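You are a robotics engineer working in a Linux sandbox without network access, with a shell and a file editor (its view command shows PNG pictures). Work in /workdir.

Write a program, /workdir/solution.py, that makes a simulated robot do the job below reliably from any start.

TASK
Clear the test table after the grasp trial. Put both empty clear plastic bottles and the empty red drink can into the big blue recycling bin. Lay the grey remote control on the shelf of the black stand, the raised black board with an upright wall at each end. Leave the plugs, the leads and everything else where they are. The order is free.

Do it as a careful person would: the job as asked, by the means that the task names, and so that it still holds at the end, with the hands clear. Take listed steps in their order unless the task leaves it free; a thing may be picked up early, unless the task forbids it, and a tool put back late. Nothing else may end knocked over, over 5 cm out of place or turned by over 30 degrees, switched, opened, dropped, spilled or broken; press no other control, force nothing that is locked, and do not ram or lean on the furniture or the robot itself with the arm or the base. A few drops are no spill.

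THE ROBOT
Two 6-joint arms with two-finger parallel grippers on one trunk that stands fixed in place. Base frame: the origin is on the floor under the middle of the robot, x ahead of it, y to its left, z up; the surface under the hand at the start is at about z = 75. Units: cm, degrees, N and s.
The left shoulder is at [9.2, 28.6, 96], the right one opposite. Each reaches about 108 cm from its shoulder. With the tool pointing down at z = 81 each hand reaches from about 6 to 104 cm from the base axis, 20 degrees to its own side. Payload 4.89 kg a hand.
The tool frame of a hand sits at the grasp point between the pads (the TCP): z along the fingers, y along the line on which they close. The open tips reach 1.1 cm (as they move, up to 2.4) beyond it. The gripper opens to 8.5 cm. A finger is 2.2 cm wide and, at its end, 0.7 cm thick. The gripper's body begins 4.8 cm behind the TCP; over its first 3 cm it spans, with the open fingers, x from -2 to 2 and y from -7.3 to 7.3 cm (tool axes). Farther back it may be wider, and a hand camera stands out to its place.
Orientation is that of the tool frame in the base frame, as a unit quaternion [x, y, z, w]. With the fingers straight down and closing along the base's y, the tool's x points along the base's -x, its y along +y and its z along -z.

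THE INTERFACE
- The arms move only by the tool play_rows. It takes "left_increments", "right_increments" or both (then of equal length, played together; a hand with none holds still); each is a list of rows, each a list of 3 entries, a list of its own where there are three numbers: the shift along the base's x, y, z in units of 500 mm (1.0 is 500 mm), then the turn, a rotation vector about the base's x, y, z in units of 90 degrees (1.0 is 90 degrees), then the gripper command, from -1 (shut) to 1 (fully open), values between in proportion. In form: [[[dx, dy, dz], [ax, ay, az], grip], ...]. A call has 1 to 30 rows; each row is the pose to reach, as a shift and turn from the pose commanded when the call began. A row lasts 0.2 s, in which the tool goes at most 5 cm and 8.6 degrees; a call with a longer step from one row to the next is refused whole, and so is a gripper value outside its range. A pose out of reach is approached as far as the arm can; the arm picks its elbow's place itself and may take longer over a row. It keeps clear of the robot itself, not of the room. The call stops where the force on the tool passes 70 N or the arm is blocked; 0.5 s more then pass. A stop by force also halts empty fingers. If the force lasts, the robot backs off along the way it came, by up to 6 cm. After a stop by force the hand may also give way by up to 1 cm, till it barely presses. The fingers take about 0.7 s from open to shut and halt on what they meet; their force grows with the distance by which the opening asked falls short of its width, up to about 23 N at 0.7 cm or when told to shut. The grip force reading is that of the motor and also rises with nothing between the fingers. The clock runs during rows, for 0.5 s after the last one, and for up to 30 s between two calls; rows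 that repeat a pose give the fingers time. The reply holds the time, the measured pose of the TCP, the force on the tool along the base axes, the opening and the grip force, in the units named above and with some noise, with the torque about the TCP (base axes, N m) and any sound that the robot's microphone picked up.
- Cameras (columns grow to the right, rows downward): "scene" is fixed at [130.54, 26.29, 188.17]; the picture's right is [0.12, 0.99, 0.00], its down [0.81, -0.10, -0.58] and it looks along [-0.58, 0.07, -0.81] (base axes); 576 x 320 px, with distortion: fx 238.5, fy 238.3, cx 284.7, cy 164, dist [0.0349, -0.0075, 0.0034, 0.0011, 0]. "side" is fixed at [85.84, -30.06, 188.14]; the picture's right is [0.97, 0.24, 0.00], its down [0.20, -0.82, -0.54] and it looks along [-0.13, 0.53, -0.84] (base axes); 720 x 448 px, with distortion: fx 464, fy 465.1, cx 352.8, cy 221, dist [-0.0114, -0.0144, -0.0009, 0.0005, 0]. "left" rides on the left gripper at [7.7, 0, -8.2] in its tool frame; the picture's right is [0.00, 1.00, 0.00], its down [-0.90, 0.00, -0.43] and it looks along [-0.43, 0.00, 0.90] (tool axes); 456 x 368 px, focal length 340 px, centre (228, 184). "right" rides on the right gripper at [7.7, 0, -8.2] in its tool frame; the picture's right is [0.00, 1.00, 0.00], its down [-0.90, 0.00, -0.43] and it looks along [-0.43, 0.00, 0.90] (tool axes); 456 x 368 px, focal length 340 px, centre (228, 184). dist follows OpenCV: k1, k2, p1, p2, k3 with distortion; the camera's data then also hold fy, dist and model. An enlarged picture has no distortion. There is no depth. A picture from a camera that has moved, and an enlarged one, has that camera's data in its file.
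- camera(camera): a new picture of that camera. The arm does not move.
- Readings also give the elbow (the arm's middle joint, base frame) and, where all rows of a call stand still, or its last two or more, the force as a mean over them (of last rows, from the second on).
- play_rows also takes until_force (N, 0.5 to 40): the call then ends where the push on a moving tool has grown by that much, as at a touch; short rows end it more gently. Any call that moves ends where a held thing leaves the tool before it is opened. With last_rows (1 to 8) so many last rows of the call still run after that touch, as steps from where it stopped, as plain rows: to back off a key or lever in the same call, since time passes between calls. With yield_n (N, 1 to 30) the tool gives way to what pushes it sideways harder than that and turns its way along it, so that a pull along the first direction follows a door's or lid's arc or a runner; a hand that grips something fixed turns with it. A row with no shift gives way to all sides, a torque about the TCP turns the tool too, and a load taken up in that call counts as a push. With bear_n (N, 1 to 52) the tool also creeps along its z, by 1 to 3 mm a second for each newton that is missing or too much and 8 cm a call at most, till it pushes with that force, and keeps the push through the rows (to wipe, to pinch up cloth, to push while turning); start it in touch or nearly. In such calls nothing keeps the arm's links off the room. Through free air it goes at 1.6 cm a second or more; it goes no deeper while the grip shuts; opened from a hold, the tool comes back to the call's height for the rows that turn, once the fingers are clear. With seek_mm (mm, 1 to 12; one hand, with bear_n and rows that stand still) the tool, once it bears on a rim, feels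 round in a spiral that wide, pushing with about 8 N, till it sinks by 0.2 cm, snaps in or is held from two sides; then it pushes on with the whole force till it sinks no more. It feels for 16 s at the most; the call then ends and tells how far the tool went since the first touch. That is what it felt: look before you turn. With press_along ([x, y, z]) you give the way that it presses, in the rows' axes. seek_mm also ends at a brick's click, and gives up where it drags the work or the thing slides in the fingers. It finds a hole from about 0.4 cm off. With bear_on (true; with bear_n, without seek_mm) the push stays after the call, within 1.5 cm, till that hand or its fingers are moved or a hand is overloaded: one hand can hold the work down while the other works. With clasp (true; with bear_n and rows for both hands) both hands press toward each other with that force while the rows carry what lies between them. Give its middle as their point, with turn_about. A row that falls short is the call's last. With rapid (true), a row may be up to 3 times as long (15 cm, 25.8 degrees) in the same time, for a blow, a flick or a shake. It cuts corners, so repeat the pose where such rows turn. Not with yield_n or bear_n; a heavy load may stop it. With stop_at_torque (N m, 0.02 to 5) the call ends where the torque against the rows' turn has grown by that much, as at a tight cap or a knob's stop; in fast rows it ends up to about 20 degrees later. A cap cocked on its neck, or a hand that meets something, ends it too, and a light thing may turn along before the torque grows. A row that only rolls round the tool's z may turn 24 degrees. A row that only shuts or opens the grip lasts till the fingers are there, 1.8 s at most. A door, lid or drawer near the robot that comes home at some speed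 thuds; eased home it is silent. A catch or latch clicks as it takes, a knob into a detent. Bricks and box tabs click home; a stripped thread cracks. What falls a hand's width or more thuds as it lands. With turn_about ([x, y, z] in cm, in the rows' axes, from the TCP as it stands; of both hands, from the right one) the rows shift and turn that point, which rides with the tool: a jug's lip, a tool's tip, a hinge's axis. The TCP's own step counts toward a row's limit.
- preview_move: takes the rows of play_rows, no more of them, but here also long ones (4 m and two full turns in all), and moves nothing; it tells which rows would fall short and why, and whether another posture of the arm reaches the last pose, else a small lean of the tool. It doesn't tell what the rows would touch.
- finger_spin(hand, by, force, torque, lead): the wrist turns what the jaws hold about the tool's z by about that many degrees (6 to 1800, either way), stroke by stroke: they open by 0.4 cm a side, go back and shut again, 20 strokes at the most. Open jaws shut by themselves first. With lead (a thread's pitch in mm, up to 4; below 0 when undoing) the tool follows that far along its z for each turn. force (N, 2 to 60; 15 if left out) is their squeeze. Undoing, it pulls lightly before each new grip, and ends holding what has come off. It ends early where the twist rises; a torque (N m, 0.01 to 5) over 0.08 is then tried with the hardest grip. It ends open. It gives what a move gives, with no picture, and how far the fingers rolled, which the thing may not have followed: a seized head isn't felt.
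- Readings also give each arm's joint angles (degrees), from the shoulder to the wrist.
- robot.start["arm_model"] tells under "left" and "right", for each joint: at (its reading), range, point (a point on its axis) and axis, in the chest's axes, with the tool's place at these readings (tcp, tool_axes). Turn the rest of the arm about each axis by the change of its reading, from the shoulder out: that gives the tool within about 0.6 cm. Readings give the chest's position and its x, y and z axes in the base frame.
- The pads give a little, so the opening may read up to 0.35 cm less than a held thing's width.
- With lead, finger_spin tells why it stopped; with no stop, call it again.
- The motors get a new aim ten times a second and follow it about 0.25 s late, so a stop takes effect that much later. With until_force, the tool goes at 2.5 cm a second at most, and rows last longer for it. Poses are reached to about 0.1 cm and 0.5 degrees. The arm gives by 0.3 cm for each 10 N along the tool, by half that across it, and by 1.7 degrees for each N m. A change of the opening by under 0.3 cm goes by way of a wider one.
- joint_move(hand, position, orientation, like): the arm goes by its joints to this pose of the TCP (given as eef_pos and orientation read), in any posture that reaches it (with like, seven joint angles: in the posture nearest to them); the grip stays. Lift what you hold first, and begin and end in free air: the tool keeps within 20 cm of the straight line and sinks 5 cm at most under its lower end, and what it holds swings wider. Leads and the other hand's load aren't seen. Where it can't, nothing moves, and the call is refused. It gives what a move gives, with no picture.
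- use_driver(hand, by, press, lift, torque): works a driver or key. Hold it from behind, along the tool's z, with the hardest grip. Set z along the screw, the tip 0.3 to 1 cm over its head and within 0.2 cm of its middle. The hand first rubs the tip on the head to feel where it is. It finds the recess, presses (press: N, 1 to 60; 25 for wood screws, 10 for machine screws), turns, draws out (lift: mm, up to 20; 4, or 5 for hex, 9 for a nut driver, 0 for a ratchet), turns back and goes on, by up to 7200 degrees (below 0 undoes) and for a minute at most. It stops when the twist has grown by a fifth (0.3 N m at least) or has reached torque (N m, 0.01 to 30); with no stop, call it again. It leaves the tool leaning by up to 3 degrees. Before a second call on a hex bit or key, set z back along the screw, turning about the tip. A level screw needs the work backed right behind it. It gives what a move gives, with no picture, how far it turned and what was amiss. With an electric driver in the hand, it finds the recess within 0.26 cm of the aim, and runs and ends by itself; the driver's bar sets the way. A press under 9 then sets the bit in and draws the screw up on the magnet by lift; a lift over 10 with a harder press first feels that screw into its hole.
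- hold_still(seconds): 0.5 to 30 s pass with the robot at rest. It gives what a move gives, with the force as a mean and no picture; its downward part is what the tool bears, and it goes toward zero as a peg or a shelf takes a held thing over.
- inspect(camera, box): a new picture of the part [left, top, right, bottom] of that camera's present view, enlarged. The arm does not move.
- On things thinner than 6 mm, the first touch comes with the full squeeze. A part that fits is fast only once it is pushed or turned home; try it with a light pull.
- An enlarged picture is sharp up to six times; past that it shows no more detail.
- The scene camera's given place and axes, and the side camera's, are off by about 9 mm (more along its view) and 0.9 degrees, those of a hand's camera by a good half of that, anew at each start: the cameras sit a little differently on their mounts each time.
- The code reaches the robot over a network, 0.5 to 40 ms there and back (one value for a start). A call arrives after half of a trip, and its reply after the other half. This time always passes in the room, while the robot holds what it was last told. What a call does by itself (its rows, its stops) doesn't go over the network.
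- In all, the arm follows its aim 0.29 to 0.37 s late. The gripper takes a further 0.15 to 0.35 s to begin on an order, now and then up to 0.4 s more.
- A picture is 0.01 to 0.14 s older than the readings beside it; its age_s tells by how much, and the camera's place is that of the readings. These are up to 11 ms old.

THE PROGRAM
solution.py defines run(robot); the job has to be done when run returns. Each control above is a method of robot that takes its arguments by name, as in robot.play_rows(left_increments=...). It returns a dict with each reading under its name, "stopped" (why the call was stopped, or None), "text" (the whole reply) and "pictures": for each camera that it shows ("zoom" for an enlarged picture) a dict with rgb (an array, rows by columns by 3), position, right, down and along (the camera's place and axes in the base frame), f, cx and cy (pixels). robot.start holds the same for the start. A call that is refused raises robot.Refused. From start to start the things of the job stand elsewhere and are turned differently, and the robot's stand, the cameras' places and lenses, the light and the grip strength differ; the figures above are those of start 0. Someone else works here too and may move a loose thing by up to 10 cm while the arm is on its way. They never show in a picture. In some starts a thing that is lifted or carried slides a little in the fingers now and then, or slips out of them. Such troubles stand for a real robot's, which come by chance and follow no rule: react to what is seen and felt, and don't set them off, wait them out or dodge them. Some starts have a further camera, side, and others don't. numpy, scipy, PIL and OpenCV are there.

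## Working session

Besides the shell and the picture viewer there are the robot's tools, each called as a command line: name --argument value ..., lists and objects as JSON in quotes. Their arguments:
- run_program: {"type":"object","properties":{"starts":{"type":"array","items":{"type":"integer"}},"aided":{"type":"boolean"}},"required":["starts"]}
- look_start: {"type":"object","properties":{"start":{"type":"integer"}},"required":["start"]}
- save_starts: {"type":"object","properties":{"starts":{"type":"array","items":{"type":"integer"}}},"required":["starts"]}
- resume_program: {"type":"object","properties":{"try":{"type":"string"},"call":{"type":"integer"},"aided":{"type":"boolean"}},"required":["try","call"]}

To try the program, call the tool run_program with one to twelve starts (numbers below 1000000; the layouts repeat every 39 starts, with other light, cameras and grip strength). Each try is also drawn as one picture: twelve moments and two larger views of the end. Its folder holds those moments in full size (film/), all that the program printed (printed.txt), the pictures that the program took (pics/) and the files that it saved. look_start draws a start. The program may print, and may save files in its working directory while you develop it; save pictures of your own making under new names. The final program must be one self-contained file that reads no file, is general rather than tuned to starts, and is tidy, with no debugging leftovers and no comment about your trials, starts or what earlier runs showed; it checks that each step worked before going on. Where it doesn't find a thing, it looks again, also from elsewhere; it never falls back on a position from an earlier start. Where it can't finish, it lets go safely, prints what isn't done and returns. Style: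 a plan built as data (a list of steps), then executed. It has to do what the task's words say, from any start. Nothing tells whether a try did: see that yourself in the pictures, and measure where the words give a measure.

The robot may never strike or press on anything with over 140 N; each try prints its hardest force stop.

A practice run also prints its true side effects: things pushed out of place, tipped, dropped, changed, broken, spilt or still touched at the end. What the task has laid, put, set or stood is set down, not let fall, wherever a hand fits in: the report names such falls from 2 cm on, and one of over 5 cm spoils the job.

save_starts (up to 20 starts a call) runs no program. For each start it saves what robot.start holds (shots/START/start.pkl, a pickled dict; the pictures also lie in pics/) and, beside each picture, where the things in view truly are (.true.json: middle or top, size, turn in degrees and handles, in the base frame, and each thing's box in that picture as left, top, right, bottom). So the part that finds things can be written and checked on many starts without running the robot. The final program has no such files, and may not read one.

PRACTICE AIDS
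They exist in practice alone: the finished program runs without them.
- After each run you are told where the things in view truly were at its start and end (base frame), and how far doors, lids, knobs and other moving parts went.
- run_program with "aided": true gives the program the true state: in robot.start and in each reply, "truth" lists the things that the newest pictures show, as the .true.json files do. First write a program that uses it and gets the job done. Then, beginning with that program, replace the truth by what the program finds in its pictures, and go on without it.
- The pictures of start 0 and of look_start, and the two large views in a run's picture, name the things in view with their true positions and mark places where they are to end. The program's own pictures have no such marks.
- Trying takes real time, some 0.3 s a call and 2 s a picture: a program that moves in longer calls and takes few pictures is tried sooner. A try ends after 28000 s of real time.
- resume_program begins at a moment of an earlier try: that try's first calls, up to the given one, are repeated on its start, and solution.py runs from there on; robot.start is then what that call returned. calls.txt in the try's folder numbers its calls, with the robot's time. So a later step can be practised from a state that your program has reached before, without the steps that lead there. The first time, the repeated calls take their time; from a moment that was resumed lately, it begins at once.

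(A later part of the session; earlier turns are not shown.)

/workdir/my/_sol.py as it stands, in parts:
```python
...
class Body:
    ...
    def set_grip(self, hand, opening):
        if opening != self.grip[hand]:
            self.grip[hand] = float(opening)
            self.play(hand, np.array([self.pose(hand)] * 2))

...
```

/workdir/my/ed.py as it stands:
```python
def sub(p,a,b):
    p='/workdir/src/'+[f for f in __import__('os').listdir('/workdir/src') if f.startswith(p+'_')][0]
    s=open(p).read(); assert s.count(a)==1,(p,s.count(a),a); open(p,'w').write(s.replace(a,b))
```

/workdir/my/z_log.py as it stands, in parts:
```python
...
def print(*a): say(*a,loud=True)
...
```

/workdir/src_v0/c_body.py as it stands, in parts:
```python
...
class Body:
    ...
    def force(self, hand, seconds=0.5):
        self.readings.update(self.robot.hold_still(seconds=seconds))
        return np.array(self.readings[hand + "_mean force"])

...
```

resume_program --try "028_start16" --call 69

```text
start 16: the program ran to its end; ended at 192 s after 40 calls; force stops 0; side effects: recycling was pushed out of place; picture: runs/037_start16/film.png
truly, at the start (base frame, cm): water bottle middle [69.4, 5.1, 78.1], turned -121.0 degrees; recycling bin middle [31.4, 30.3, 88.5], turned 86.0 degrees; water bottle middle [83.1, 20.3, 78.1], turned -21.0 degrees; drink can middle [34.8, 59.5, 81.1], turned -146.0 degrees; remote control middle [104.8, 12.4, 75.9], turned 107.0 degrees; black stand shelf top [96.8, 54.8, 100.6], turned -90.0 degrees
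truly, at the end (base frame, cm): water bottle middle [69.4, 5.1, 78.1], turned -121.0 degrees; recycling bin middle [33.1, 4.3, 88.5], turned 80.0 degrees; water bottle middle [83.1, 20.3, 78.1], turned -21.0 degrees; drink can middle [34.8, 59.7, 81.1], turned -148.0 degrees; remote control middle [104.8, 12.4, 75.9], turned 107.0 degrees; black stand shelf top [96.8, 54.8, 100.6], turned -90.0 degrees; wooden peg middle [56.7, 91.2, 78.5], turned -90.0 degrees; peg board middle [49.5, 97.0, 76.4], turned -88.0 degrees; wooden peg middle [56.0, 97.2, 78.5], turned -90.0 degrees
1.6s 6.35/8 | 1.6s 6.34/7 | 1.4s 6.37/8 | 1.4s 6.32/7 | 1.7s 6.38/8 | 1.4s 6.38/7 | 1.6s 6.35/8 | 1.7s 6.35/7 | 1.4s 6.37/8 | 1.5s 6.35/7 | 1.6s 6.37/8 | 1.4s 6.38/7 | 1.4s 6.37/8 | 1.6s 6.35/7 | 1.4s 6.36/8 | 1.4s 6.34/8 | 1.8s 6.35/7 | 1.7s 6.33/7 | 1.4s 6.3/7 | 1.5s 6.34/8 |
```

```bash
cd /workdir; cat > solution.py <<'X'
def run(robot):
    last=[robot.start['time_s']]
    def grip(o):
        r = robot.play_rows(left_increments=[[[0,0,0],[0,0,0],2*o/8.5-1]]*2)
        d=r['time_s']-last[0]; last[0]=r['time_s']
        return f"{d:.1f}s {r['left_opening']}/{r['left_finger_force']:.0f}"
    for o in (6.0,5.9,6.15,6.2,5.8,6.24):
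        print(o,end=': ')
        for i in range(8):
            print(grip(o),end=' | '); grip(8.5)
        print()
X
```

```text
(no output)
```

resume_program --try "028_start16" --call 69

```text
start 16: the program ran to its end; ended at 295 s after 96 calls; force stops 0; side effects: recycling was pushed out of place; picture: runs/038_start16/film.png
truly, at the start (base frame, cm): water bottle middle [69.4, 5.1, 78.1], turned -121.0 degrees; recycling bin middle [31.4, 30.3, 88.5], turned 86.0 degrees; water bottle middle [83.1, 20.3, 78.1], turned -21.0 degrees; drink can middle [34.8, 59.5, 81.1], turned -146.0 degrees; remote control middle [104.8, 12.4, 75.9], turned 107.0 degrees; black stand shelf top [96.8, 54.8, 100.6], turned -90.0 degrees
truly, at the end (base frame, cm): water bottle middle [69.4, 5.1, 78.1], turned -121.0 degrees; recycling bin middle [33.1, 4.3, 88.5], turned 80.0 degrees; water bottle middle [83.1, 20.3, 78.1], turned -21.0 degrees; drink can middle [34.8, 59.7, 81.1], turned -150.0 degrees; remote control middle [104.8, 12.4, 75.9], turned 107.0 degrees; black stand shelf top [96.8, 54.8, 100.6], turned -90.0 degrees; wooden peg middle [56.7, 91.2, 78.5], turned -90.0 degrees; peg board middle [49.5, 97.0, 76.4], turned -88.0 degrees; wooden peg middle [56.0, 97.2, 78.5], turned -90.0 degrees
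6.0: 2.2s 6.35/11 | 1.6s 6.35/12 | 2.3s 6.33/11 | 2.2s 6.32/11 | 2.2s 6.32/11 | 2.2s 6.32/11 | 2.0s 6.33/11 | 2.2s 6.31/11 | 
5.9: 2.2s 6.27/14 | 2.3s 6.25/14 | 2.2s 6.32/14 | 2.4s 6.29/14 | 2.3s 6.31/14 | 2.0s 6.28/14 | 1.6s 6.28/12 | 2.0s 6.28/14 | 
6.15: 1.4s 6.35/4 | 2.2s 6.34/5 | 1.5s 6.32/4 | 2.2s 6.32/6 | 1.4s 6.32/5 | 1.6s 6.33/4 | 2.3s 6.31/7 | 1.6s 6.32/5 | 
6.2: 1.4s 6.31/4 | 1.4s 6.31/4 | 1.5s 6.31/4 | 1.6s 6.33/4 | 1.6s 6.32/4 | 1.4s 6.33/4 | 1.4s 6.31/4 | 1.5s 6.38/4 | 
5.8: 2.2s 6.18/16 | 2.2s 6.2/14 | 2.0s 6.18/14 | 2.2s 6.15/15 | 2.2s 6.16/14 | 2.2s 6.18/14 | 2.2s 6.22/14 | 2.0s 6.15/14 | 
6.24: 1.6s 6.28/2 | 1.4s 6.28/1 | 1.4s 6.28/1 | 1.7s 6.27/1 | 1.4s 6.27/1 | 1.6s 6.28/1 | 1.4s 6.29/1 | 1.6s 6.29/1 |
```

```bash
cd /workdir; for r in 028_start22 028_start27 028_start11 027_start7 027_start30 025_start3 026_start0; do echo "== $r"; grep -E "direct|reach_onto|reach_to" runs/$r/trace.txt | cut -c1-70 | head -5;  awk 'BEGIN{p=0} {d=$2-p; p=$2; k[NR]=$4; dt[NR]=d; t[NR]=$2; n[NR]=$1} END{for(i=2;i<NR-4;i++) if(k[i]=="camera" && k[i+1]=="play_rows" && dt[i+1]>3.8 && dt[i+1]<6 && k[i+2]=="play_rows" && dt[i+2]<3.1&& k[i+3]=="play_rows") printf "   call %d t=%.0f: %.1f %.1f %.1f %.1f %.1f\n", n[i+1], t[i+1], dt[i+2],dt[i+3],dt[i+4],dt[i+5],dt[i+6]}' runs/$r/calls.txt | head -5; done
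```

```text
== 028_start22
69 p20   direct l t24 y0.00 o3 2.3 1.9
104 p33   direct r t24 y0.00 o3 2.0 1.8
144 p43   direct l t24 y0.00 o3 2.3 2.0
184 p55   direct r t24 y0.00 o3 2.1 1.8
265 p68   reach_onto_table r t0 y0.00 o9 2.3 2.3
   call 120 t=214: 1.6 1.5 1.7 2.1 0.5
   call 150 t=280: 1.8 1.7 2.1 3.8 0.0
   call 180 t=337: 1.9 1.7 2.1 0.6 2.2
   call 216 t=419: 2.1 1.7 2.2 1.1 2.3
   call 232 t=450: 1.7 1.7 2.2 3.0 2.8
== 028_start27
67 p18   direct r t24 y0.00 o3 2.4 1.7
93 p23   direct r t24 y0.00 o3 2.4 1.6
117 p28   direct r t24 y0.00 o3 2.4 1.6
181 p36   reach_onto_table r t15 y0.00 o2 1.1 2.2
202 p42   reach_onto_table r t0 y0.00 o9 2.2 2.3
   call 33 t=56: 2.3 2.2 0.0 3.3 2.8
   call 67 t=129: 1.7 1.2 1.7 2.0 5.1
   call 106 t=219: 1.9 1.6 2.1 4.5 1.9
   call 135 t=270: 2.1 1.6 2.1 3.1 2.8
   call 160 t=334: 1.6 1.3 1.7 2.0 0.2
== 028_start11
66 p20   direct r t24 y-0.00 o3 2.4 1.7
100 p28   direct l t24 y0.00 o3 2.4 2.1
133 p35   direct l t24 y0.00 o3 2.4 1.9
173 p47   direct l t24 y0.00 o3 2.4 2.1
219 p55   reach_onto_table l t15 y0.00 o-2 2.2 2.4
   call 103 t=188: 1.6 1.3 1.6 2.0 4.5
   call 126 t=232: 1.4 1.4 1.7 2.0 4.7
   call 146 t=272: 1.4 1.4 1.6 2.1 4.2
   call 182 t=355: 1.6 1.6 2.0 0.3 1.9
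   call 220 t=408: 1.6 1.6 2.2 0.2 2.1
== 027_start7
153 p33   direct l t24 y0.00 o3 2.4 1.8
168 p38   direct l t24 y-0.00 o3 2.4 1.8
232 p46   reach_onto_table l t0 y0.00 o9 2.4 2.3
289 p57   direct r t12 y0.00 o10 2.4 2.2
370 p69   direct l t44 y0.00 o10 2.2 1.5
   call 65 t=110: 2.0 1.7 2.5 6.7 5.6
   call 95 t=178: 1.5 1.5 1.7 2.3 6.5
   call 123 t=248: 1.7 1.1 1.7 2.1 2.8
   call 158 t=310: 1.7 1.7 2.1 0.6 2.2
   call 196 t=400: 1.9 1.8 1.7 2.4 0.8
== 027_start30
66 p18   direct r t24 y0.00 o3 2.4 1.8
135 p26   reach_onto_table r t15 y-0.00 o2 2.1 2.1
185 p35   direct r t12 y-0.00 o10 2.4 2.3
252 p49   reach_onto_table r t0 y0.00 o9 2.2 2.3
304 p58   direct r t12 y0.00 o10 2.4 2.3
   call 45 t=80: 1.6 1.4 1.6 2.0 5.1
   call 75 t=152: 1.6 1.4 1.6 1.6 2.0
   call 110 t=204: 2.0 1.6 2.0 0.2 2.1
   call 139 t=269: 1.6 1.6 2.0 4.5 0.0
   call 171 t=320: 1.8 1.6 2.3 2.9 0.0
== 025_start3
56 p18   direct l t24 y0.00 o3 2.4 1.7
897 p120   direct r t40 y0.00 o-3 2.2 2.0
   call 36 t=67: 1.5 1.3 1.7 2.1 6.6
   call 58 t=138: 1.5 1.5 1.7 2.1 5.6
   call 76 t=187: 2.2 1.7 2.1 8.5 2.5
   call 320 t=910: 2.6 1.7 2.1 5.8 3.7
== 026_start0
66 p20   direct l t24 y-0.00 o3 1.6 1.8
221 p31   direct l t44 y0.00 o10 0.8 2.3
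474 p62   direct l t24 y0.00 o-1 2.4 2.3
   call 41 t=85: 2.5 1.0 1.3 1.6 2.1
   call 65 t=159: 1.5 1.1 1.6 2.2 6.8
   call 93 t=239: 1.6 1.1 1.7 2.2 7.5
   call 148 t=400: 1.7 1.7 2.2 6.7 5.6
   call 179 t=488: 2.2 1.7 2.0 5.8 3.6
```

```bash
cd /workdir; cat > my/win.sh <<'E'
#!/bin/bash
cat > /workdir/solution.py <<X
def run(robot):
    last=[robot.start['time_s']]
    h=min(('left','right'),key=lambda h:robot.start[h+'_eef_pos'][2]); print(h,robot.start[h+'_eef_pos'],robot.start[h+'_opening'])
    def grip(o):
        r = robot.play_rows(**{h+'_increments':[[[0,0,0],[0,0,0],2*o/8.5-1]]*2})
        d=r['time_s']-last[0]; last[0]=r['time_s']
        return f"{d:.1f}s {r[h+'_opening']}/{r[h+'_finger_force']:.0f}"
    for o in $1:
        print(o,end=': ')
        for i in range(4):
            print(grip(o),end=' | '); grip(8.5)
        print()
X
E
chmod +x my/win.sh; my/win.sh "(6.15,6.1,6.05,6.0,5.9,6.2,6.28)"
```

```text
(no output)
```

resume_program --try "027_start30" --call 45

```text
start 30: the program ran to its end; ended at 176 s after 56 calls; force stops 0; side effects: none; picture: runs/039_start30/film.png
truly, at the start (base frame, cm): water bottle middle [69.4, -74.9, 78.1], turned -121.0 degrees; recycling bin middle [31.5, -57.8, 88.5], turned -80.0 degrees; water bottle middle [83.1, -59.7, 78.1], turned -21.0 degrees; drink can middle [39.8, 1.3, 81.1], turned 43.0 degrees; remote control middle [101.2, -76.7, 75.9], turned -176.0 degrees; black stand shelf top [96.7, -25.2, 100.6], turned -90.0 degrees
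truly, at the end (base frame, cm): water bottle middle [69.4, -74.9, 78.1], turned -121.0 degrees; recycling bin middle [31.5, -57.8, 88.5], turned -80.0 degrees; water bottle middle [83.1, -59.7, 78.1], turned -21.0 degrees; drink can middle [39.8, 1.5, 81.1], turned 42.0 degrees; remote control middle [101.2, -76.7, 75.9], turned -176.0 degrees; black stand shelf top [96.7, -25.2, 100.6], turned -90.0 degrees; peg board middle [49.5, 17.0, 76.4], turned -88.0 degrees; wooden peg middle [56.7, 11.2, 78.5], turned -90.0 degrees; wooden peg middle [56.0, 17.2, 78.5], turned -90.0 degrees; wooden peg middle [49.3, 23.0, 79.3], turned -90.0 degrees; letter block middle [65.5, 15.5, 76.7], turned -78.0 degrees; letter block middle [69.0, 10.0, 76.7], turned -55.0 degrees; turntable run button middle [58.8, 29.5, 79.0], slid to -0.0 (shut 0.0, open 0.2); letter block middle [72.0, 16.5, 76.7], turned -110.0 degrees
truly, parts that move: turntable run button slides from 0 (shut) to 2 (open) mm: -0 at the start, -0 to -0 on the way, -0 at the end
right [39.73, 1.49, 84.17] 8.52
6.15: 1.6s 6.49/10 | 1.6s 6.47/9 | 1.6s 6.48/9 | 1.7s 6.48/9 | 
6.1: 2.0s 6.49/11 | 1.6s 6.47/11 | 1.4s 6.47/11 | 2.2s 6.47/11 | 
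6.05: 2.2s 6.49/13 | 2.3s 6.52/14 | 2.0s 6.5/14 | 2.2s 6.47/14 | 
6.0: 1.7s 6.48/14 | 2.2s 6.46/14 | 2.2s 6.47/14 | 2.3s 6.43/14 | 
5.9: 2.2s 6.38/16 | 2.0s 6.35/16 | 2.5s 6.39/14 | 2.2s 6.37/17 | 
6.2: 1.4s 6.42/7 | 1.7s 6.44/6 | 1.6s 6.46/6 | 1.6s 6.46/5 | 
6.28: 1.8s 6.45/4 | 2.7s 6.36/2 | 1.4s 6.34/1 | 1.4s 6.34/1 |
```

resume_program --try "025_start3" --call 36

```text
start 3: the program ran to its end; ended at 164 s after 56 calls; force stops 0; side effects: can broken; picture: runs/040_start3/film.png
truly, at the start (base frame, cm): water bottle middle [69.4, -34.9, 78.1], turned -121.0 degrees; recycling bin middle [31.9, 3.8, 88.5], turned 87.0 degrees; water bottle middle [83.1, -19.7, 78.1], turned -21.0 degrees; drink can middle [65.4, 24.2, 81.1], turned 121.0 degrees; remote control middle [101.8, -27.5, 75.9], turned 84.0 degrees; black stand shelf top [96.8, 14.8, 100.6], turned -90.0 degrees
truly, at the end (base frame, cm): water bottle middle [69.4, -34.9, 78.1], turned -121.0 degrees; recycling bin middle [31.9, 3.8, 88.5], turned 87.0 degrees; water bottle middle [83.1, -19.7, 78.1], turned -21.0 degrees; drink can middle [65.6, 24.2, 81.1], turned 122.0 degrees; remote control middle [101.8, -27.5, 75.9], turned 84.0 degrees; black stand shelf top [96.8, 14.8, 100.6], turned -90.0 degrees; letter block middle [69.0, 50.0, 76.7], turned -55.0 degrees; wooden peg middle [56.7, 51.2, 78.5], turned -90.0 degrees; letter block middle [65.5, 55.5, 76.7], turned -78.0 degrees; letter block middle [72.0, 56.5, 76.7], turned -110.0 degrees; wooden peg middle [56.0, 57.2, 78.5], turned -90.0 degrees; switch lead middle [69.0, -10.4, 75.4]; peg board middle [49.5, 57.0, 76.4], turned -88.0 degrees; rubber duck middle [83.0, 58.5, 78.8], turned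 -140.0 degrees; serial cable middle [72.3, -13.6, 76.7]; hook-up wire middle [98.1, 0.0, 82.0]
left [65.69, 24.2, 84.12] 8.53
6.15: 1.5s 6.47/10 | 1.5s 6.47/10 | 1.5s 6.5/10 | 1.7s 6.46/11 | 
6.1: 2.4s 6.44/12 | 2.1s 6.41/11 | 1.7s 6.43/11 | 1.5s 6.44/10 | 
6.05: 2.4s 6.42/12 | 1.7s 6.39/11 | 1.5s 6.43/12 | 1.7s 6.41/12 | 
6.0: 2.2s 6.4/13 | 2.2s 6.36/12 | 1.5s 6.38/12 | 2.3s 6.35/13 | 
5.9: 2.4s 6.31/13 | 2.4s 6.29/13 | 2.1s 6.31/13 | 2.2s 6.33/13 | 
6.2: 1.5s 6.34/4 | 2.1s 6.37/4 | 1.7s 6.37/4 | 1.5s 6.34/4 | 
6.28: 1.7s 6.39/2 | 1.7s 6.37/2 | 2.4s 6.31/0 | 1.5s 6.34/0 |
```

resume_program --try "026_start0" --call 41

```text
start 0: the program ran to its end; ended at 181 s after 56 calls; force stops 0; side effects: none; picture: runs/041_start0/film.png
truly, at the start (base frame, cm): water bottle middle [69.4, 5.1, 78.1], turned -121.0 degrees; recycling bin middle [35.0, 28.8, 88.5], turned -3.0 degrees; water bottle middle [83.1, 20.3, 78.1], turned -21.0 degrees; drink can middle [34.5, 53.1, 81.1], turned 78.0 degrees; remote control middle [101.9, 8.6, 75.9], turned -132.0 degrees; black stand shelf top [96.8, 54.8, 100.6], turned -90.0 degrees
truly, at the end (base frame, cm): water bottle middle [69.4, 5.1, 78.1], turned -121.0 degrees; recycling bin middle [35.0, 28.8, 88.5], turned -3.0 degrees; water bottle middle [83.1, 20.3, 78.1], turned -21.0 degrees; drink can middle [34.3, 53.1, 81.1], turned 77.0 degrees; remote control middle [101.9, 8.6, 75.9], turned -132.0 degrees; black stand shelf top [96.8, 54.8, 100.6], turned -90.0 degrees; switch lead middle [69.0, 29.6, 75.4]; wooden peg middle [56.7, 91.2, 78.5], turned -90.0 degrees
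left [34.19, 53.18, 84.13] 8.52
6.15: 1.6s 6.35/4 | 1.4s 6.35/5 | 1.6s 6.35/5 | 1.5s 6.37/4 | 
6.1: 1.7s 6.35/6 | 2.1s 6.34/7 | 2.1s 6.35/6 | 2.3s 6.39/6 | 
6.05: 2.3s 6.39/7 | 2.1s 6.37/6 | 2.0s 6.38/6 | 2.2s 6.3/8 | 
6.0: 1.7s 6.32/9 | 2.1s 6.32/9 | 2.3s 6.32/8 | 2.0s 6.34/8 | 
5.9: 2.5s 6.33/10 | 2.3s 6.32/11 | 2.3s 6.31/10 | 2.2s 6.35/10 | 
6.2: 1.7s 6.37/2 | 1.6s 6.38/2 | 1.7s 6.34/3 | 1.9s 6.35/3 | 
6.28: 1.7s 6.4/1 | 1.7s 6.4/1 | 1.5s 6.41/1 | 1.5s 6.41/1 |
```

```bash
cd /workdir; my/win.sh "(5.9,5.85,5.8,5.7,5.95,6.0,6.05,6.1)"; grep -n "OUTLINES\s*=" -A8 src/*.py | head -30
```

```text
src/b_world.py:11:OUTLINES = {
src/b_world.py-12-    "bottle": np.array([(-10.15, 2.7), (-9.4, 3.2), (3.8, 3.2), (5.6, 2.6), (7.4, 1.4), (8.4, 1.4), (8.5, 1.55),
src/b_world.py-13-                        (10.15, 1.55)]),
src/b_world.py-14-    "can": np.array([(-6.1, 2.6), (-5.3, 3.3), (4.6, 3.3), (5.8, 2.7), (6.1, 2.7)]),
src/b_world.py-15-    "remote": np.array([(-9.2, 1.0), (-8.5, 2.0), (-7.5, 2.5), (-6.5, 2.65), (6.5, 2.65), (7.5, 2.5), (8.5, 2.0),
src/b_world.py-16-                        (9.2, 1.0)]),
src/b_world.py-17-}
src/b_world.py-18-REMOTE_THICKNESS = 1.9
src/b_world.py-19-BALLS = {
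```

resume_program --try "027_start30" --call 75

```text
start 30: the program ran to its end; ended at 252 s after 64 calls; force stops 0; side effects: none; picture: runs/042_start30/film.png
truly, at the start (base frame, cm): water bottle middle [69.4, -74.9, 78.1], turned -121.0 degrees; recycling bin middle [31.5, -57.8, 88.5], turned -80.0 degrees; water bottle middle [83.1, -59.7, 78.1], turned -21.0 degrees; drink can middle [39.8, 1.3, 81.1], turned 43.0 degrees; remote control middle [101.2, -76.7, 75.9], turned -176.0 degrees; black stand shelf top [96.7, -25.2, 100.6], turned -90.0 degrees
truly, at the end (base frame, cm): water bottle middle [69.5, -75.0, 78.1], turned -122.0 degrees; recycling bin middle [31.5, -57.8, 88.5], turned -80.0 degrees; water bottle middle [83.1, -59.7, 78.1], turned -21.0 degrees; drink can middle [34.8, -54.3, 81.5], turned 43.0 degrees; remote control middle [101.2, -76.7, 75.9], turned -176.0 degrees; black stand shelf top [96.7, -25.2, 100.6], turned -90.0 degrees; test plug middle [63.6, -76.3, 75.5], turned 100.0 degrees; test plug middle [64.0, -68.8, 75.5], turned -128.0 degrees; bottle cap middle [61.1, -69.8, 78.1], turned -122.0 degrees; jumper lead connector middle [69.4, -81.3, 75.3], turned 40.0 degrees; jumper lead middle [65.6, -81.4, 75.2]; earth lead middle [65.9, -62.6, 75.3]; bottle cap middle [79.7, -68.9, 78.1], turned -21.0 degrees; gripper cable middle [68.7, -56.5, 75.8]; power unit cable middle [66.4, -94.0, 77.5]; serial cable middle [72.3, -53.7, 76.7]
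truly, parts that move: turntable run button slides from 0 (shut) to 2 (open) mm: -0 at the start, -0 to -0 on the way, -0 at the end; remote power button slides from 0 (shut) to 1 (open) mm: -0 at the start, -0 to -0 on the way, -0 at the end
right [67.89, -74.09, 78.98] 8.52
5.9: 1.7s 6.05/3 | 1.6s 6.06/3 | 1.6s 6.03/3 | 1.4s 6.03/3 | 
5.85: 1.6s 5.98/5 | 1.4s 6.01/4 | 1.4s 6.0/4 | 1.6s 6.01/4 | 
5.8: 1.6s 5.98/4 | 1.4s 6.03/4 | 1.6s 5.99/4 | 1.6s 6.0/4 | 
5.7: 1.7s 5.98/6 | 1.6s 5.91/5 | 1.6s 5.93/6 | 1.6s 5.93/6 | 
5.95: 2.2s 6.2/0 | 1.4s 5.97/0 | 1.6s 6.01/0 | 1.6s 5.99/0 | 
6.0: 1.6s 5.97/0 | 1.8s 6.01/0 | 1.5s 6.01/0 | 1.4s 6.0/0 | 
6.05: 1.4s 6.12/0 | 1.6s 6.1/0 | 1.6s 6.09/0 | 1.4s 6.12/0 | 
6.1: 2.0s 6.13/0 | 1.7s 6.1/0 | 1.4s 6.1/0 | 1.4s 6.11/0 |
```

```bash
cd /workdir; my/win.sh "(5.85,5.6,5.5,5.4,5.3,5.85)"
```

```text
(no output)
```

resume_program --try "027_start30" --call 75

```text
start 30: the program ran to its end; ended at 238 s after 48 calls; force stops 0; side effects: none; picture: runs/043_start30/film.png
truly, at the start (base frame, cm): water bottle middle [69.4, -74.9, 78.1], turned -121.0 degrees; recycling bin middle [31.5, -57.8, 88.5], turned -80.0 degrees; water bottle middle [83.1, -59.7, 78.1], turned -21.0 degrees; drink can middle [39.8, 1.3, 81.1], turned 43.0 degrees; remote control middle [101.2, -76.7, 75.9], turned -176.0 degrees; black stand shelf top [96.7, -25.2, 100.6], turned -90.0 degrees
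truly, at the end (base frame, cm): water bottle middle [69.6, -75.1, 78.1], turned -121.0 degrees; recycling bin middle [31.5, -57.8, 88.5], turned -80.0 degrees; water bottle middle [83.1, -59.7, 78.1], turned -21.0 degrees; drink can middle [34.8, -54.3, 81.5], turned 43.0 degrees; remote control middle [101.2, -76.7, 75.9], turned -176.0 degrees; black stand shelf top [96.7, -25.2, 100.6], turned -90.0 degrees; test plug middle [63.6, -76.3, 75.5], turned 100.0 degrees; test plug middle [64.0, -68.8, 75.5], turned -128.0 degrees; bottle cap middle [61.1, -69.9, 78.1], turned -121.0 degrees; jumper lead connector middle [69.4, -81.3, 75.3], turned 40.0 degrees; jumper lead middle [65.6, -81.4, 75.2]; earth lead middle [65.9, -62.6, 75.3]; bottle cap middle [79.7, -68.9, 78.1], turned -21.0 degrees; gripper cable middle [68.7, -56.5, 75.8]; power unit cable middle [66.4, -94.0, 77.5]; serial cable middle [72.3, -53.7, 76.7]
right [67.89, -74.09, 78.98] 8.52
5.85: 1.7s 6.01/4 | 1.6s 6.02/4 | 1.6s 5.99/4 | 1.6s 5.99/4 | 
5.6: 2.3s 5.89/8 | 2.0s 5.89/8 | 2.2s 5.87/8 | 2.5s 5.87/8 | 
5.5: 2.2s 5.86/10 | 2.2s 5.84/11 | 2.2s 5.85/11 | 2.2s 5.85/11 | 
5.4: 2.3s 5.76/14 | 2.2s 5.79/13 | 2.2s 5.8/14 | 2.3s 5.81/14 | 
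5.3: 2.0s 5.78/16 | 2.4s 5.75/16 | 2.2s 5.73/16 | 2.0s 5.74/17 | 
5.85: 2.2s 5.63/20 | 1.6s 5.86/0 | 1.4s 5.9/1 | 1.6s 5.87/1 |
```

```bash
cd /workdir; cat my/ed.py; python - <<'E'
import sys; sys.path.insert(0,'my')
from ed import sub
sub('c','''GRIP_STIFFNESS = 28.0  # N for each cm by which the asked opening falls short of a thing's width
''','''PAD_GIVE = 0.16        # the pads close by this much on a thing before they press
GRIP_STIFFNESS = 28.0  # N for each further cm by which the asked opening falls short of its width
''')
sub('c','''        """Closes on a thing of about this width with about this force. Tells whether something is held."""
        asked = width - force / GRIP_STIFFNESS
        while asked > max(width - 1.3, 0):
            self.set_grip(hand, asked)
''','''        """Closes on a thing of about this width with about this force. Tells whether something is held.

        The first touch is a firm one, because fingers that barely touch may push on with their whole force."""
        asked = width - PAD_GIVE - force / GRIP_STIFFNESS
        while asked > max(width - 1.4, 0):
            self.set_grip(hand, asked)
            self.readings.update(self.robot.hold_still(seconds=0.5))
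''')
sub('h','SQUEEZE = {"bottle": 11,','SQUEEZE = {"bottle": 13,')
E
cat src/a_kin.py src/b_world.py
```

```text
def sub(p,a,b):
    p='/workdir/src/'+[f for f in __import__('os').listdir('/workdir/src') if f.startswith(p+'_')][0]
    s=open(p).read(); assert s.count(a)==1,(p,s.count(a),a); open(p,'w').write(s.replace(a,b))
import itertools
from dataclasses import dataclass, field, replace
from functools import partial

import cv2
import numpy as np
from scipy.optimize import minimize
from scipy.spatial.transform import Rotation

# ---------------------------------------------------------------- geometry (cm, degrees, N)

X, Y, Z = np.eye(3)


def unit(v):
    return v / np.maximum(np.linalg.norm(v, axis=-1, keepdims=True), 1e-9)


def dot(a, b):
    return (a * b).sum(-1)


def level(heading):
    """The level unit vector with this heading."""
    a = np.radians(heading)
    return np.stack([np.cos(a), np.sin(a), np.zeros_like(a)], -1)


def frame(origin, x, z):
    """4x4 poses from origins and x and z axes."""
    origin, x, z = np.broadcast_arrays(np.asarray(origin, float), x, z)
    pose = np.zeros(origin.shape[:-1] + (4, 4))
    pose[..., :3, :] = np.stack([x, np.cross(z, x), z, origin], -1)
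    pose[..., 3, 3] = 1
    return pose


def turned(rotation_vector):
    pose = np.eye(4)
    pose[:3, :3] = Rotation.from_rotvec(rotation_vector, degrees=True).as_matrix()
    return pose


def shifted(pose, by):
    by = np.asarray(by, float)
    pose = np.array(np.broadcast_to(pose, np.broadcast_shapes(pose.shape[:-2], by.shape[:-1]) + (4, 4)))
    pose[..., :3, 3] += by
    return pose


def place_points(pose, points):
    return points @ np.swapaxes(pose[..., :3, :3], -1, -2) + pose[..., None, :3, 3]


def grid(*values):
    """All combinations of the values, one array for each."""
    return np.array(list(itertools.product(*values)), float).T


# ---------------------------------------------------------------- the arms

HANDS = {"left": np.array([1.0, -1, 1]), "right": np.array([1.0, 1, 1])}  # the left arm mirrors the right
SHOULDER = np.array([6.0, -42.0, 96.0])
UPPER_ARM, FOREARM, SIDE_STEP, WRIST_STEP, TOOL_LENGTH = 42.5, 39.2, 13.4, 10.0, 24.2
JOINT_LOW = np.array([-120, -70, 7, -60, 22, -170.0])
JOINT_HIGH = np.array([120, 108, 160, 215, 158, 170.0])
FULL_OPENING = 8.5


def other(hand):
    return "left" if hand == "right" else "right"


def arm_chain(hand, joints):
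    """The joint centres, the axis of the pitch joints and the tool's pose."""
    pan, lift, bend, pitch, swing, roll = (np.radians(joints[..., i, None]) for i in range(6))
    out = np.cos(pan) * X + np.sin(pan) * Y
    side = np.cross(Z, out)
    elbow = SHOULDER + UPPER_ARM * (np.sin(lift) * out + np.cos(lift) * Z)
    wrist = elbow + FOREARM * (np.sin(lift + bend) * out + np.cos(lift + bend) * Z)
    dip = lift + bend - pitch
    link = np.cos(dip) * out - np.sin(dip) * Z
    knuckle = wrist + SIDE_STEP * side + WRIST_STEP * link
    z = np.cos(swing) * side - np.sin(swing) * (np.sin(dip) * out + np.cos(dip) * Z)
    x = -np.cos(roll) * link - np.sin(roll) * np.cross(z, link)
    m = HANDS[hand]
    tool = frame((knuckle + TOOL_LENGTH * z) * m, x * m, z * m)
    return (SHOULDER + 0 * elbow) * m, elbow * m, wrist * m, knuckle * m, side * m, tool


def tool_pose(hand, joints):
    return arm_chain(hand, joints)[-1]


def solve_joints(hand, pose):
    """Elbow-up joint angles for tool poses; NaN where there are none."""
    x, z, tcp = (pose[..., :3, i] * HANDS[hand] for i in (0, 2, 3))
    knuckle = tcp - TOOL_LENGTH * z - SHOULDER
    with np.errstate(invalid="ignore", divide="ignore"):
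        pan = np.arctan2(knuckle[..., 1], knuckle[..., 0]) - np.arcsin(
            SIDE_STEP / np.hypot(knuckle[..., 0], knuckle[..., 1]))
        out = level(np.degrees(pan))
        swing = np.arccos(dot(z, np.cross(Z, out)))
        dip = np.arctan2(-dot(z, out), -z[..., 2])
        link = np.cos(dip)[..., None] * out - np.sin(dip)[..., None] * Z
        wrist = knuckle - WRIST_STEP * link
        reach, rise = dot(wrist, out), wrist[..., 2]
        bend = np.arccos((reach ** 2 + rise ** 2 - UPPER_ARM ** 2 - FOREARM ** 2) / (2 * UPPER_ARM * FOREARM))
        lift = np.arctan2(reach, rise) - np.arctan2(FOREARM * np.sin(bend), UPPER_ARM + FOREARM * np.cos(bend))
        roll = np.arctan2(-dot(x, np.cross(z, link)), -dot(x, link))
    joints = np.degrees(np.stack([pan, lift, bend, lift + bend - dip, swing, roll], -1))
    return np.where(allowed(joints)[..., None], joints, np.nan)


def allowed(joints):
    """Within the joints' ranges and away from the postures in which the arm cannot follow a path."""
    lift, bend, pitch = (np.radians(joints[..., i]) for i in (1, 2, 3))
    ahead = UPPER_ARM * np.sin(lift) + FOREARM * np.sin(lift + bend) + WRIST_STEP * np.cos(lift + bend - pitch)
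    return ((joints >= JOINT_LOW) & (joints <= JOINT_HIGH)).all(-1) & (ahead > 8)


def tip_reach(opening):
    """How far the fingertips lie beyond the TCP; they swing forward as they shut."""
    return np.sqrt(5.75 ** 2 - (opening / 2 - 0.55) ** 2) - 3.3


def hand_balls(opening):
    """Balls (x, y, z, radius) in the tool frame that cover the gripper and its camera."""
    half, tip = opening / 2, tip_reach(opening)
    balls = [(0, 0, -17.5, 4.2), (0, 0, -14, 4.2), (0, 0, -11, 4.2), (0, 0, -8.8, 3.9), (0, 0, -6.8, 2.2),
             (8.3, 0, -9.4, 2.2), (5.5, 0, -11, 1.4)]
    for s in (-1, 1):
        balls += [(-4.6, s, -8.2, 1.7), (-4.6, s, -11, 1.7), (0, s * 3.2, -7, 2.2),
                  (0, s * (4.6 + 0.1 * opening), -7 + 0.25 * (FULL_OPENING - opening), 2.0),
                  (0, s * (half + 1.6), tip - 5.4, 1.7)]
        balls += [(x, s * (half + 0.35), tip - back, 0.45) for x in (-0.7, 0.7) for back in (0.4, 1.6, 3)]
    return np.array(balls)


def arm_balls(hand, joints):
    """Centres and radii of balls that cover the arm's links, from the shoulder on, and the tool's pose."""
    shoulder, elbow, wrist, knuckle, side, tool = arm_chain(hand, joints)
    link = unit(knuckle - wrist - SIDE_STEP * side)
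    links = [(shoulder + 12.5 * side, shoulder + 17.5 * side, 6.0, 2),
             (shoulder + 12.5 * side, elbow + 12.5 * side, 5.8, 10),
             (shoulder + 17.5 * side, elbow + 18.5 * side, 6.0, 10),
             (elbow + 2.0 * side, elbow + 7.5 * side, 5.8, 2),
             (elbow + 0.7 * side, wrist + 0.7 * side + 4.2 * unit(wrist - elbow), 4.7, 11),
             (wrist - 2.0 * side, wrist + 10.5 * side, 4.2, 5),
             (wrist + SIDE_STEP * side - 2 * link, knuckle, 4.3, 4),
             (knuckle - 2.5 * tool[..., :3, 2], knuckle + 3 * tool[..., :3, 2], 4.2, 2)]
    centres = [a[..., None, :] + np.linspace(0, 1, n)[:, None] * (b - a)[..., None, :] for a, b, _, n in links]
    return np.concatenate(centres, -2), np.concatenate([[r] * n for _, _, r, n in links]), tool


# ---------------------------------------------------------------- the things and the room

TABLE = 75.0
BIN_HEIGHT, BIN_RIM, BIN_FOOT, BIN_FLOOR = 27.0, 12.0, 9.5, TABLE + 0.4
SHELF_HEIGHT, SHELF_LENGTH, SHELF_WIDTH, WALL_HEIGHT, WALL_THICKNESS = 25.6, 51.6, 30.0, 40.6, 1.2

# A thing's frame lies in its middle, with x along its length (toward the cap or the lid).
# Outlines give the radius, or the remote's half width, along x.
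OUTLINES = {
    "bottle": np.array([(-10.15, 2.7), (-9.4, 3.2), (3.8, 3.2), (5.6, 2.6), (7.4, 1.4), (8.4, 1.4), (8.5, 1.55),
                        (10.15, 1.55)]),
    "can": np.array([(-6.1, 2.6), (-5.3, 3.3), (4.6, 3.3), (5.8, 2.7), (6.1, 2.7)]),
    "remote": np.array([(-9.2, 1.0), (-8.5, 2.0), (-7.5, 2.5), (-6.5, 2.65), (6.5, 2.65), (7.5, 2.5), (8.5, 2.0),
                        (9.2, 1.0)]),
}
REMOTE_THICKNESS = 1.9
BALLS = {
    "bottle": np.array([(x, 0, 0, 3.3) for x in (-7.2, -4.5, -2, 0.5, 3.2)] + [(6.5, 0, 0, 2.1), (8.9, 0, 0, 1.6)]),
    "can": np.array([(x, 0, 0, 3.4) for x in (-3, -1, 1, 3)]),
    "remote": np.array([(x, y, 0, 1.05) for x in np.linspace(-8.1, 8.1, 7) for y in (-1.6, 1.6)]),
}

# Boxes (x from, to, y from, to, height from, to) to keep out of, measured from the foot of the stand's middle.
FURNITURE = np.array([
    (-27.1, -25.7, -15.2, 15.2, 0, 40.8),   # the stand's near wall
    (25.7, 27.1, -15.2, 15.2, 0, 40.8),     # its far wall
    (-27, 27, -15.2, 15.2, 0, 25.6),        # its shelf and what is under it
    (-27, 27, -21, -15, 0, 2),              # its base plate
    (-8, 27, -19, -15, 0, 9),               # the leads that hang out of it
    (-8, 27, -22, -15, 0, 5),
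    (-21, 100, -126, -68, 35, 41),          # the raised desk
    (-8, 30, -130, -73, 0, 41),             # its struts
    (-20, 5, -90, -74, 15, 41),
    (5, 20, -74, -65, 20, 42),              # the leads that hang from it
    (-46, 15, -131, -71, 0, 10),            # the rails and the box under it
    (-47, -31, -128, -102, 0, 20),          # the stop button
    (26, 41, -59, -43, 0, 100),             # the pole
    (2, 41, -65, -40, 80, 120),             # its lamp
    (24, 35, -82, -22, 0, 5),               # its rail
    (31, 80, -50, 0, 0, 40),                # the computer
    (-18, -4, 60, 74, 0, 36),               # the tall thing beside the turntable
], float)
# The same for small things with gaps between them, into which something may roll.
CLUTTER = np.array([
    (-52.5, -46, -47, -33.5, 0, 3),         # the two junction boxes
    (-52.5, -46, -71.5, -58, 0, 3),
    (-52.5, -39, 33, 54, 0, 10),            # the toys and the turntable
    (-35, 12, 32, 82, 0, 8),
    (-42, -6, 49, 82, 0, 6),
], float)
# Parts of the table without leads, measured in the same way.
BARE_SPOTS = np.hstack([grid([-62], range(-96, 33, 8), [0]), grid((-53, -44), range(-8, 25, 8), [0])]).T
# The robot's own plate, shoulders and mast, in the base frame (heights from the table).
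TRUNK = np.array([(-16, 15.9, -56, 56, -10, 6.5), (-1.5, 13.5, -49.5, -34.5, 0, 15), (-1.5, 13.5, 34.5, 49.5, 0, 15),
                  (-13, -5, -4, 4, 0, 80), (-17, 2, -12, 12, 70, 92)], float)
FAR_TABLE = np.array([(60, 200, -200, 200, 0, 43)], float)  # kept out of until the stand is found
PARKED = np.array([-5, -25, 60, 35, 90, 0.0])
ARM_MARGIN, HAND_MARGIN, SELF_MARGIN = 1.0, 0.5, 2.5
NUDGE = 10.0  # how far someone else may move a loose thing


@dataclass(eq=False)
class Thing:
    kind: str
    pose: np.ndarray
    setbacks: int = 0
    leeway: float = 0  # how far the hand may reach down into clutter for it

    @property
    def middle(self):
        return self.pose[:3, 3]

    @property
    def axis(self):
        return self.pose[:3, 0]

    @property
    def standing(self):
        return abs(self.axis[2]) > 0.7

    @property
    def face_down(self):
        return self.kind == "remote" and self.pose[2, 2] < 0


def box_distance(points, boxes):
    nearest = np.full(points.shape[:-1], np.inf, points.dtype)
    x, y, z = (np.ascontiguousarray(points[..., i]) for i in range(3))
    for x0, x1, y0, y1, z0, z1 in boxes.tolist():
        a, b, c = np.maximum(x0 - x, x - x1), np.maximum(y0 - y, y - y1), np.maximum(z0 - z, z - z1)
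        outside = np.sqrt(np.maximum(a, 0) ** 2 + np.maximum(b, 0) ** 2 + np.maximum(c, 0) ** 2)
        nearest = np.minimum(nearest, outside + np.minimum(np.maximum(np.maximum(a, b), c), 0))
    return nearest


def ball_distance(points, centres, radii):
    squares = dot(points, points)[..., None] - 2 * points @ np.swapaxes(centres, -1, -2)
    return (np.sqrt(np.maximum(squares + dot(centres, centres)[..., None, :], 0)) - radii).min(-1)


def trunk_distance(points):
    return box_distance((points - TABLE * Z).astype(np.float32), TRUNK)


def beyond_shoulder(hand, points):
    return np.linalg.norm(points - SHOULDER * HANDS[hand], axis=-1) > 24


def bin_distance(points, spot):
    """Distance from the wall of the bin that stands at this spot."""
    radius, height = np.hypot(points[..., 0] - spot[0], points[..., 1] - spot[1]), points[..., 2] - TABLE
    on_wall = np.clip(height, 0, BIN_HEIGHT - 0.3)
    wall = BIN_FOOT + 0.4 + (BIN_RIM - BIN_FOOT - 0.8) * on_wall / BIN_HEIGHT
    return np.hypot(radius - wall, height - on_wall) - 0.45


@dataclass
class World:
    """What is known of the room."""
    stand: np.ndarray = None
    bin: np.ndarray = None
    things: list = field(default_factory=list)
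    joints: dict = field(default_factory=lambda: dict.fromkeys(HANDS, PARKED))
    floor: float = TABLE                          # the hands stay above it; raised while things may stand about unseen
    shunned: list = field(default_factory=list)   # the reaches that did not work
    leeway: float = 0                             # the clutter counts as lower by so much

    def without(self, thing):
        return replace(self, things=[t for t in self.things if t is not thing])

    def in_bin(self, thing):
        return np.linalg.norm(thing.middle[:2] - self.bin) < BIN_FOOT

    def outside_bin(self):
        return replace(self, things=[t for t in self.things if not self.in_bin(t)])

    def from_stand(self, point):
        return (point - self.stand[:3, 3]) @ self.stand[:3, :3]

    def on_table(self, point, overhang):
        x, y, _ = self.from_stand(point)
        return -77 - overhang < x < 30 and -128 < y < 80

    def over_shelf(self, point, border):
        x, y, _ = self.from_stand(point)
        return abs(x) < SHELF_LENGTH / 2 - border and abs(y) < SHELF_WIDTH / 2 - border

    def on_shelf(self, thing):
        return thing.middle[2] > TABLE + SHELF_HEIGHT and self.over_shelf(thing.middle, 3)

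    def in_place(self, thing):
        return self.on_shelf(thing) and not thing.face_down if thing.kind == "remote" else self.in_bin(thing)

    def shift_bin(self, spot):
        """Puts the bin on this spot, with what it holds."""
        for thing in list(filter(self.in_bin, self.things)):
            thing.pose = shifted(thing.pose, np.r_[spot - self.bin, 0])
        self.bin = spot

    def with_bin_at(self, spot):
        trial = replace(self, things=[replace(t) if self.in_bin(t) else t for t in self.things])
        trial.shift_bin(spot)
        return trial

    def distance(self, points):
        """Distance from the furniture, the bin and the loose things."""
        if self.stand is None:
            nearest = box_distance(points - TABLE * Z, FAR_TABLE)
        else:
            boxes = np.vstack([FURNITURE, CLUTTER - (0, 0, 0, 0, self.leeway, self.leeway)])
            nearest = box_distance(place_points(np.linalg.inv(self.stand), points).astype(np.float32), boxes)
        if self.bin is not None:
            nearest = np.minimum(nearest, bin_distance(points, self.bin))
        for thing in self.things:
            balls = BALLS[thing.kind]
            nearest = np.minimum(nearest, ball_distance(points, place_points(thing.pose, balls[:, :3]), balls[:, 3]))
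        return nearest

    def near_bin(self, hand, joints, load):
        """For each posture, whether the bin could be in the way after someone has moved it."""
        if self.bin is None:
            return np.zeros(len(joints), bool)
        links, link_radii, tool = arm_balls(hand, joints)
        balls = hand_balls(FULL_OPENING) if load is None else np.vstack([hand_balls(FULL_OPENING), load])
        points, radii = np.concatenate([links, place_points(tool, balls[:, :3])], 1), np.r_[link_radii, balls[:, 3]] + 1
        low = points[..., 2] - radii < TABLE + BIN_HEIGHT
        close = np.linalg.norm(points[..., :2] - self.bin, axis=-1) - radii < BIN_RIM + NUDGE
        return (low & close & beyond_shoulder(hand, points)).any(1)

    def clearance(self, hand, joints, opening=FULL_OPENING, load=None):
        """The room to spare in each posture, beyond the margins. load: balls in the tool frame."""
        joints = np.asarray(joints, float)
        spare = np.full(joints.shape[:-1], -99.0)
        valid = allowed(joints)
        if valid.any():
            parts = np.array_split(joints[valid], valid.sum() // 400 + 1)
            spare[valid] = np.concatenate([self._clearance(hand, part, opening, load) for part in parts])
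        return spare

    def _clearance(self, hand, joints, opening, load):
        links, link_radii, tool = arm_balls(hand, joints)
        balls = hand_balls(opening)
        margins = np.where(balls[:, 3] < 1, 0, HAND_MARGIN)  # the fingertips may come close
        if load is not None:
            balls, margins = np.vstack([balls, load]), np.r_[margins, np.zeros(len(load))]
        gripper = place_points(tool, balls[:, :3])
        points, radii = np.concatenate([links, gripper], 1), np.r_[link_radii, balls[:, 3]]
        near = len(link_radii) - 14  # the shoulder, the upper arm, the elbow and the forearm
        floors = np.where(np.arange(len(radii)) < near, TABLE, self.floor)
        room = np.minimum(self.distance(points), points[..., 2] - floors) - radii
        room -= np.r_[np.full(len(link_radii), ARM_MARGIN), margins]
        idle, idle_radii, idle_tool = arm_balls(other(hand), self.joints[other(hand)])
        idle = np.vstack([idle, place_points(idle_tool, np.array([(0, 0, -14.0), (0, 0, -5)]))])
        to_idle = ball_distance(points, idle, np.r_[idle_radii, 10, 9]) - radii - 2 * SELF_MARGIN
        to_own = ball_distance(gripper, links[:, :near], link_radii[:near]) - balls[:, 3] - SELF_MARGIN
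        links_to_trunk = np.where(beyond_shoulder(hand, links), trunk_distance(links) - link_radii - SELF_MARGIN, np.inf)
        gripper_to_trunk = trunk_distance(gripper) - balls[:, 3] - margins
        return np.concatenate([room, to_idle, to_own, links_to_trunk, gripper_to_trunk], 1).min(1)


# ---------------------------------------------------------------- paths

SWEEP = np.array([1.5, 1.5, 1.0, 0.6, 0.5, 0.3])  # cm that the hand or its load moves for a degree of each joint


def joint_line(a, b, step=1.5):
    return np.linspace(a, b, int(np.linalg.norm((b - a) * SWEEP) / step) + 2)


def legs_of(path, risky):
    """The path in straight legs, as (start, end, whether it is risky). The risky ones are short."""
    for a, b in zip(path, path[1:]):
        line = joint_line(a, b)
        for risk, steps in itertools.groupby(range(1, len(line)), key=risky(line).__getitem__):
            steps = list(steps)
            for part in np.array_split(steps, len(steps) // 14 + 1 if risk else 1):
                yield line[part[0] - 1], line[part[-1]], risk


def find_path(start, goal, clearance, rng):
    """Joint waypoints from start to goal with room to spare all along, or None."""
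    ends = clearance(np.array([start, goal]))
    if ends[1] < -0.5:
        return None
    for margin in (4.0, 2.0, 0.5):
        def free(a, b):
            line = joint_line(a, b)
            # the wanted margin fades toward ends that have less
            ramps = [end - 0.3 + 0.15 * np.maximum(np.linalg.norm((line - q) * SWEEP, axis=1) - 3, 0)
                     for end, q in zip(ends, (start, goal))]
            return (clearance(line) >= np.minimum(margin, np.minimum(*ramps))).all()

        path = [start, goal] if free(start, goal) else grow_trees(start, goal, free, rng)
        if path:
            return shorten(path, free, rng)
    return None


def grow_trees(start, goal, free, rng):
    """Random trees from both ends, until they meet."""
    trees = [[[start]], [[goal]]]
    for turn in range(250):
        grown, facing = trees[turn % 2], trees[1 - turn % 2]
        aim = start + rng.random() * (goal - start) + rng.normal(0, 10 + turn / 6, 6) - (0, 12, 0, 0, 0, 0)
        aim = np.clip(aim, JOINT_LOW, JOINT_HIGH)
        branch = min(grown, key=lambda b: np.linalg.norm((b[-1] - aim) * SWEEP))
        node = branch[-1] + (aim - branch[-1]) * min(1, 25 / np.linalg.norm((aim - branch[-1]) * SWEEP))
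        if free(branch[-1], node):
            grown.append(branch + [node])
            mate = min(facing, key=lambda b: np.linalg.norm((b[-1] - node) * SWEEP))
            if free(node, mate[-1]):
                path = grown[-1] + mate[::-1]
                return path[::-1] if turn % 2 else path
    return None


def shorten(path, free, rng):
    """Drops the waypoints that are not needed and draws the others toward the straight line."""
    for _ in range(12):
        i = 1
        while i < len(path) - 1:
            before, here, after = path[i - 1:i + 2]
            if free(before, after):
                del path[i]
                continue
            lengths = [np.linalg.norm((q - here) * SWEEP) for q in (before, after)]
            straight = before + (after - before) * lengths[0] / sum(lengths)
            nearer = here + (straight - here) * rng.random(6) * 0.7
            if free(before, nearer) and free(nearer, after):
                path[i] = nearer
            i += 1
    return path
```

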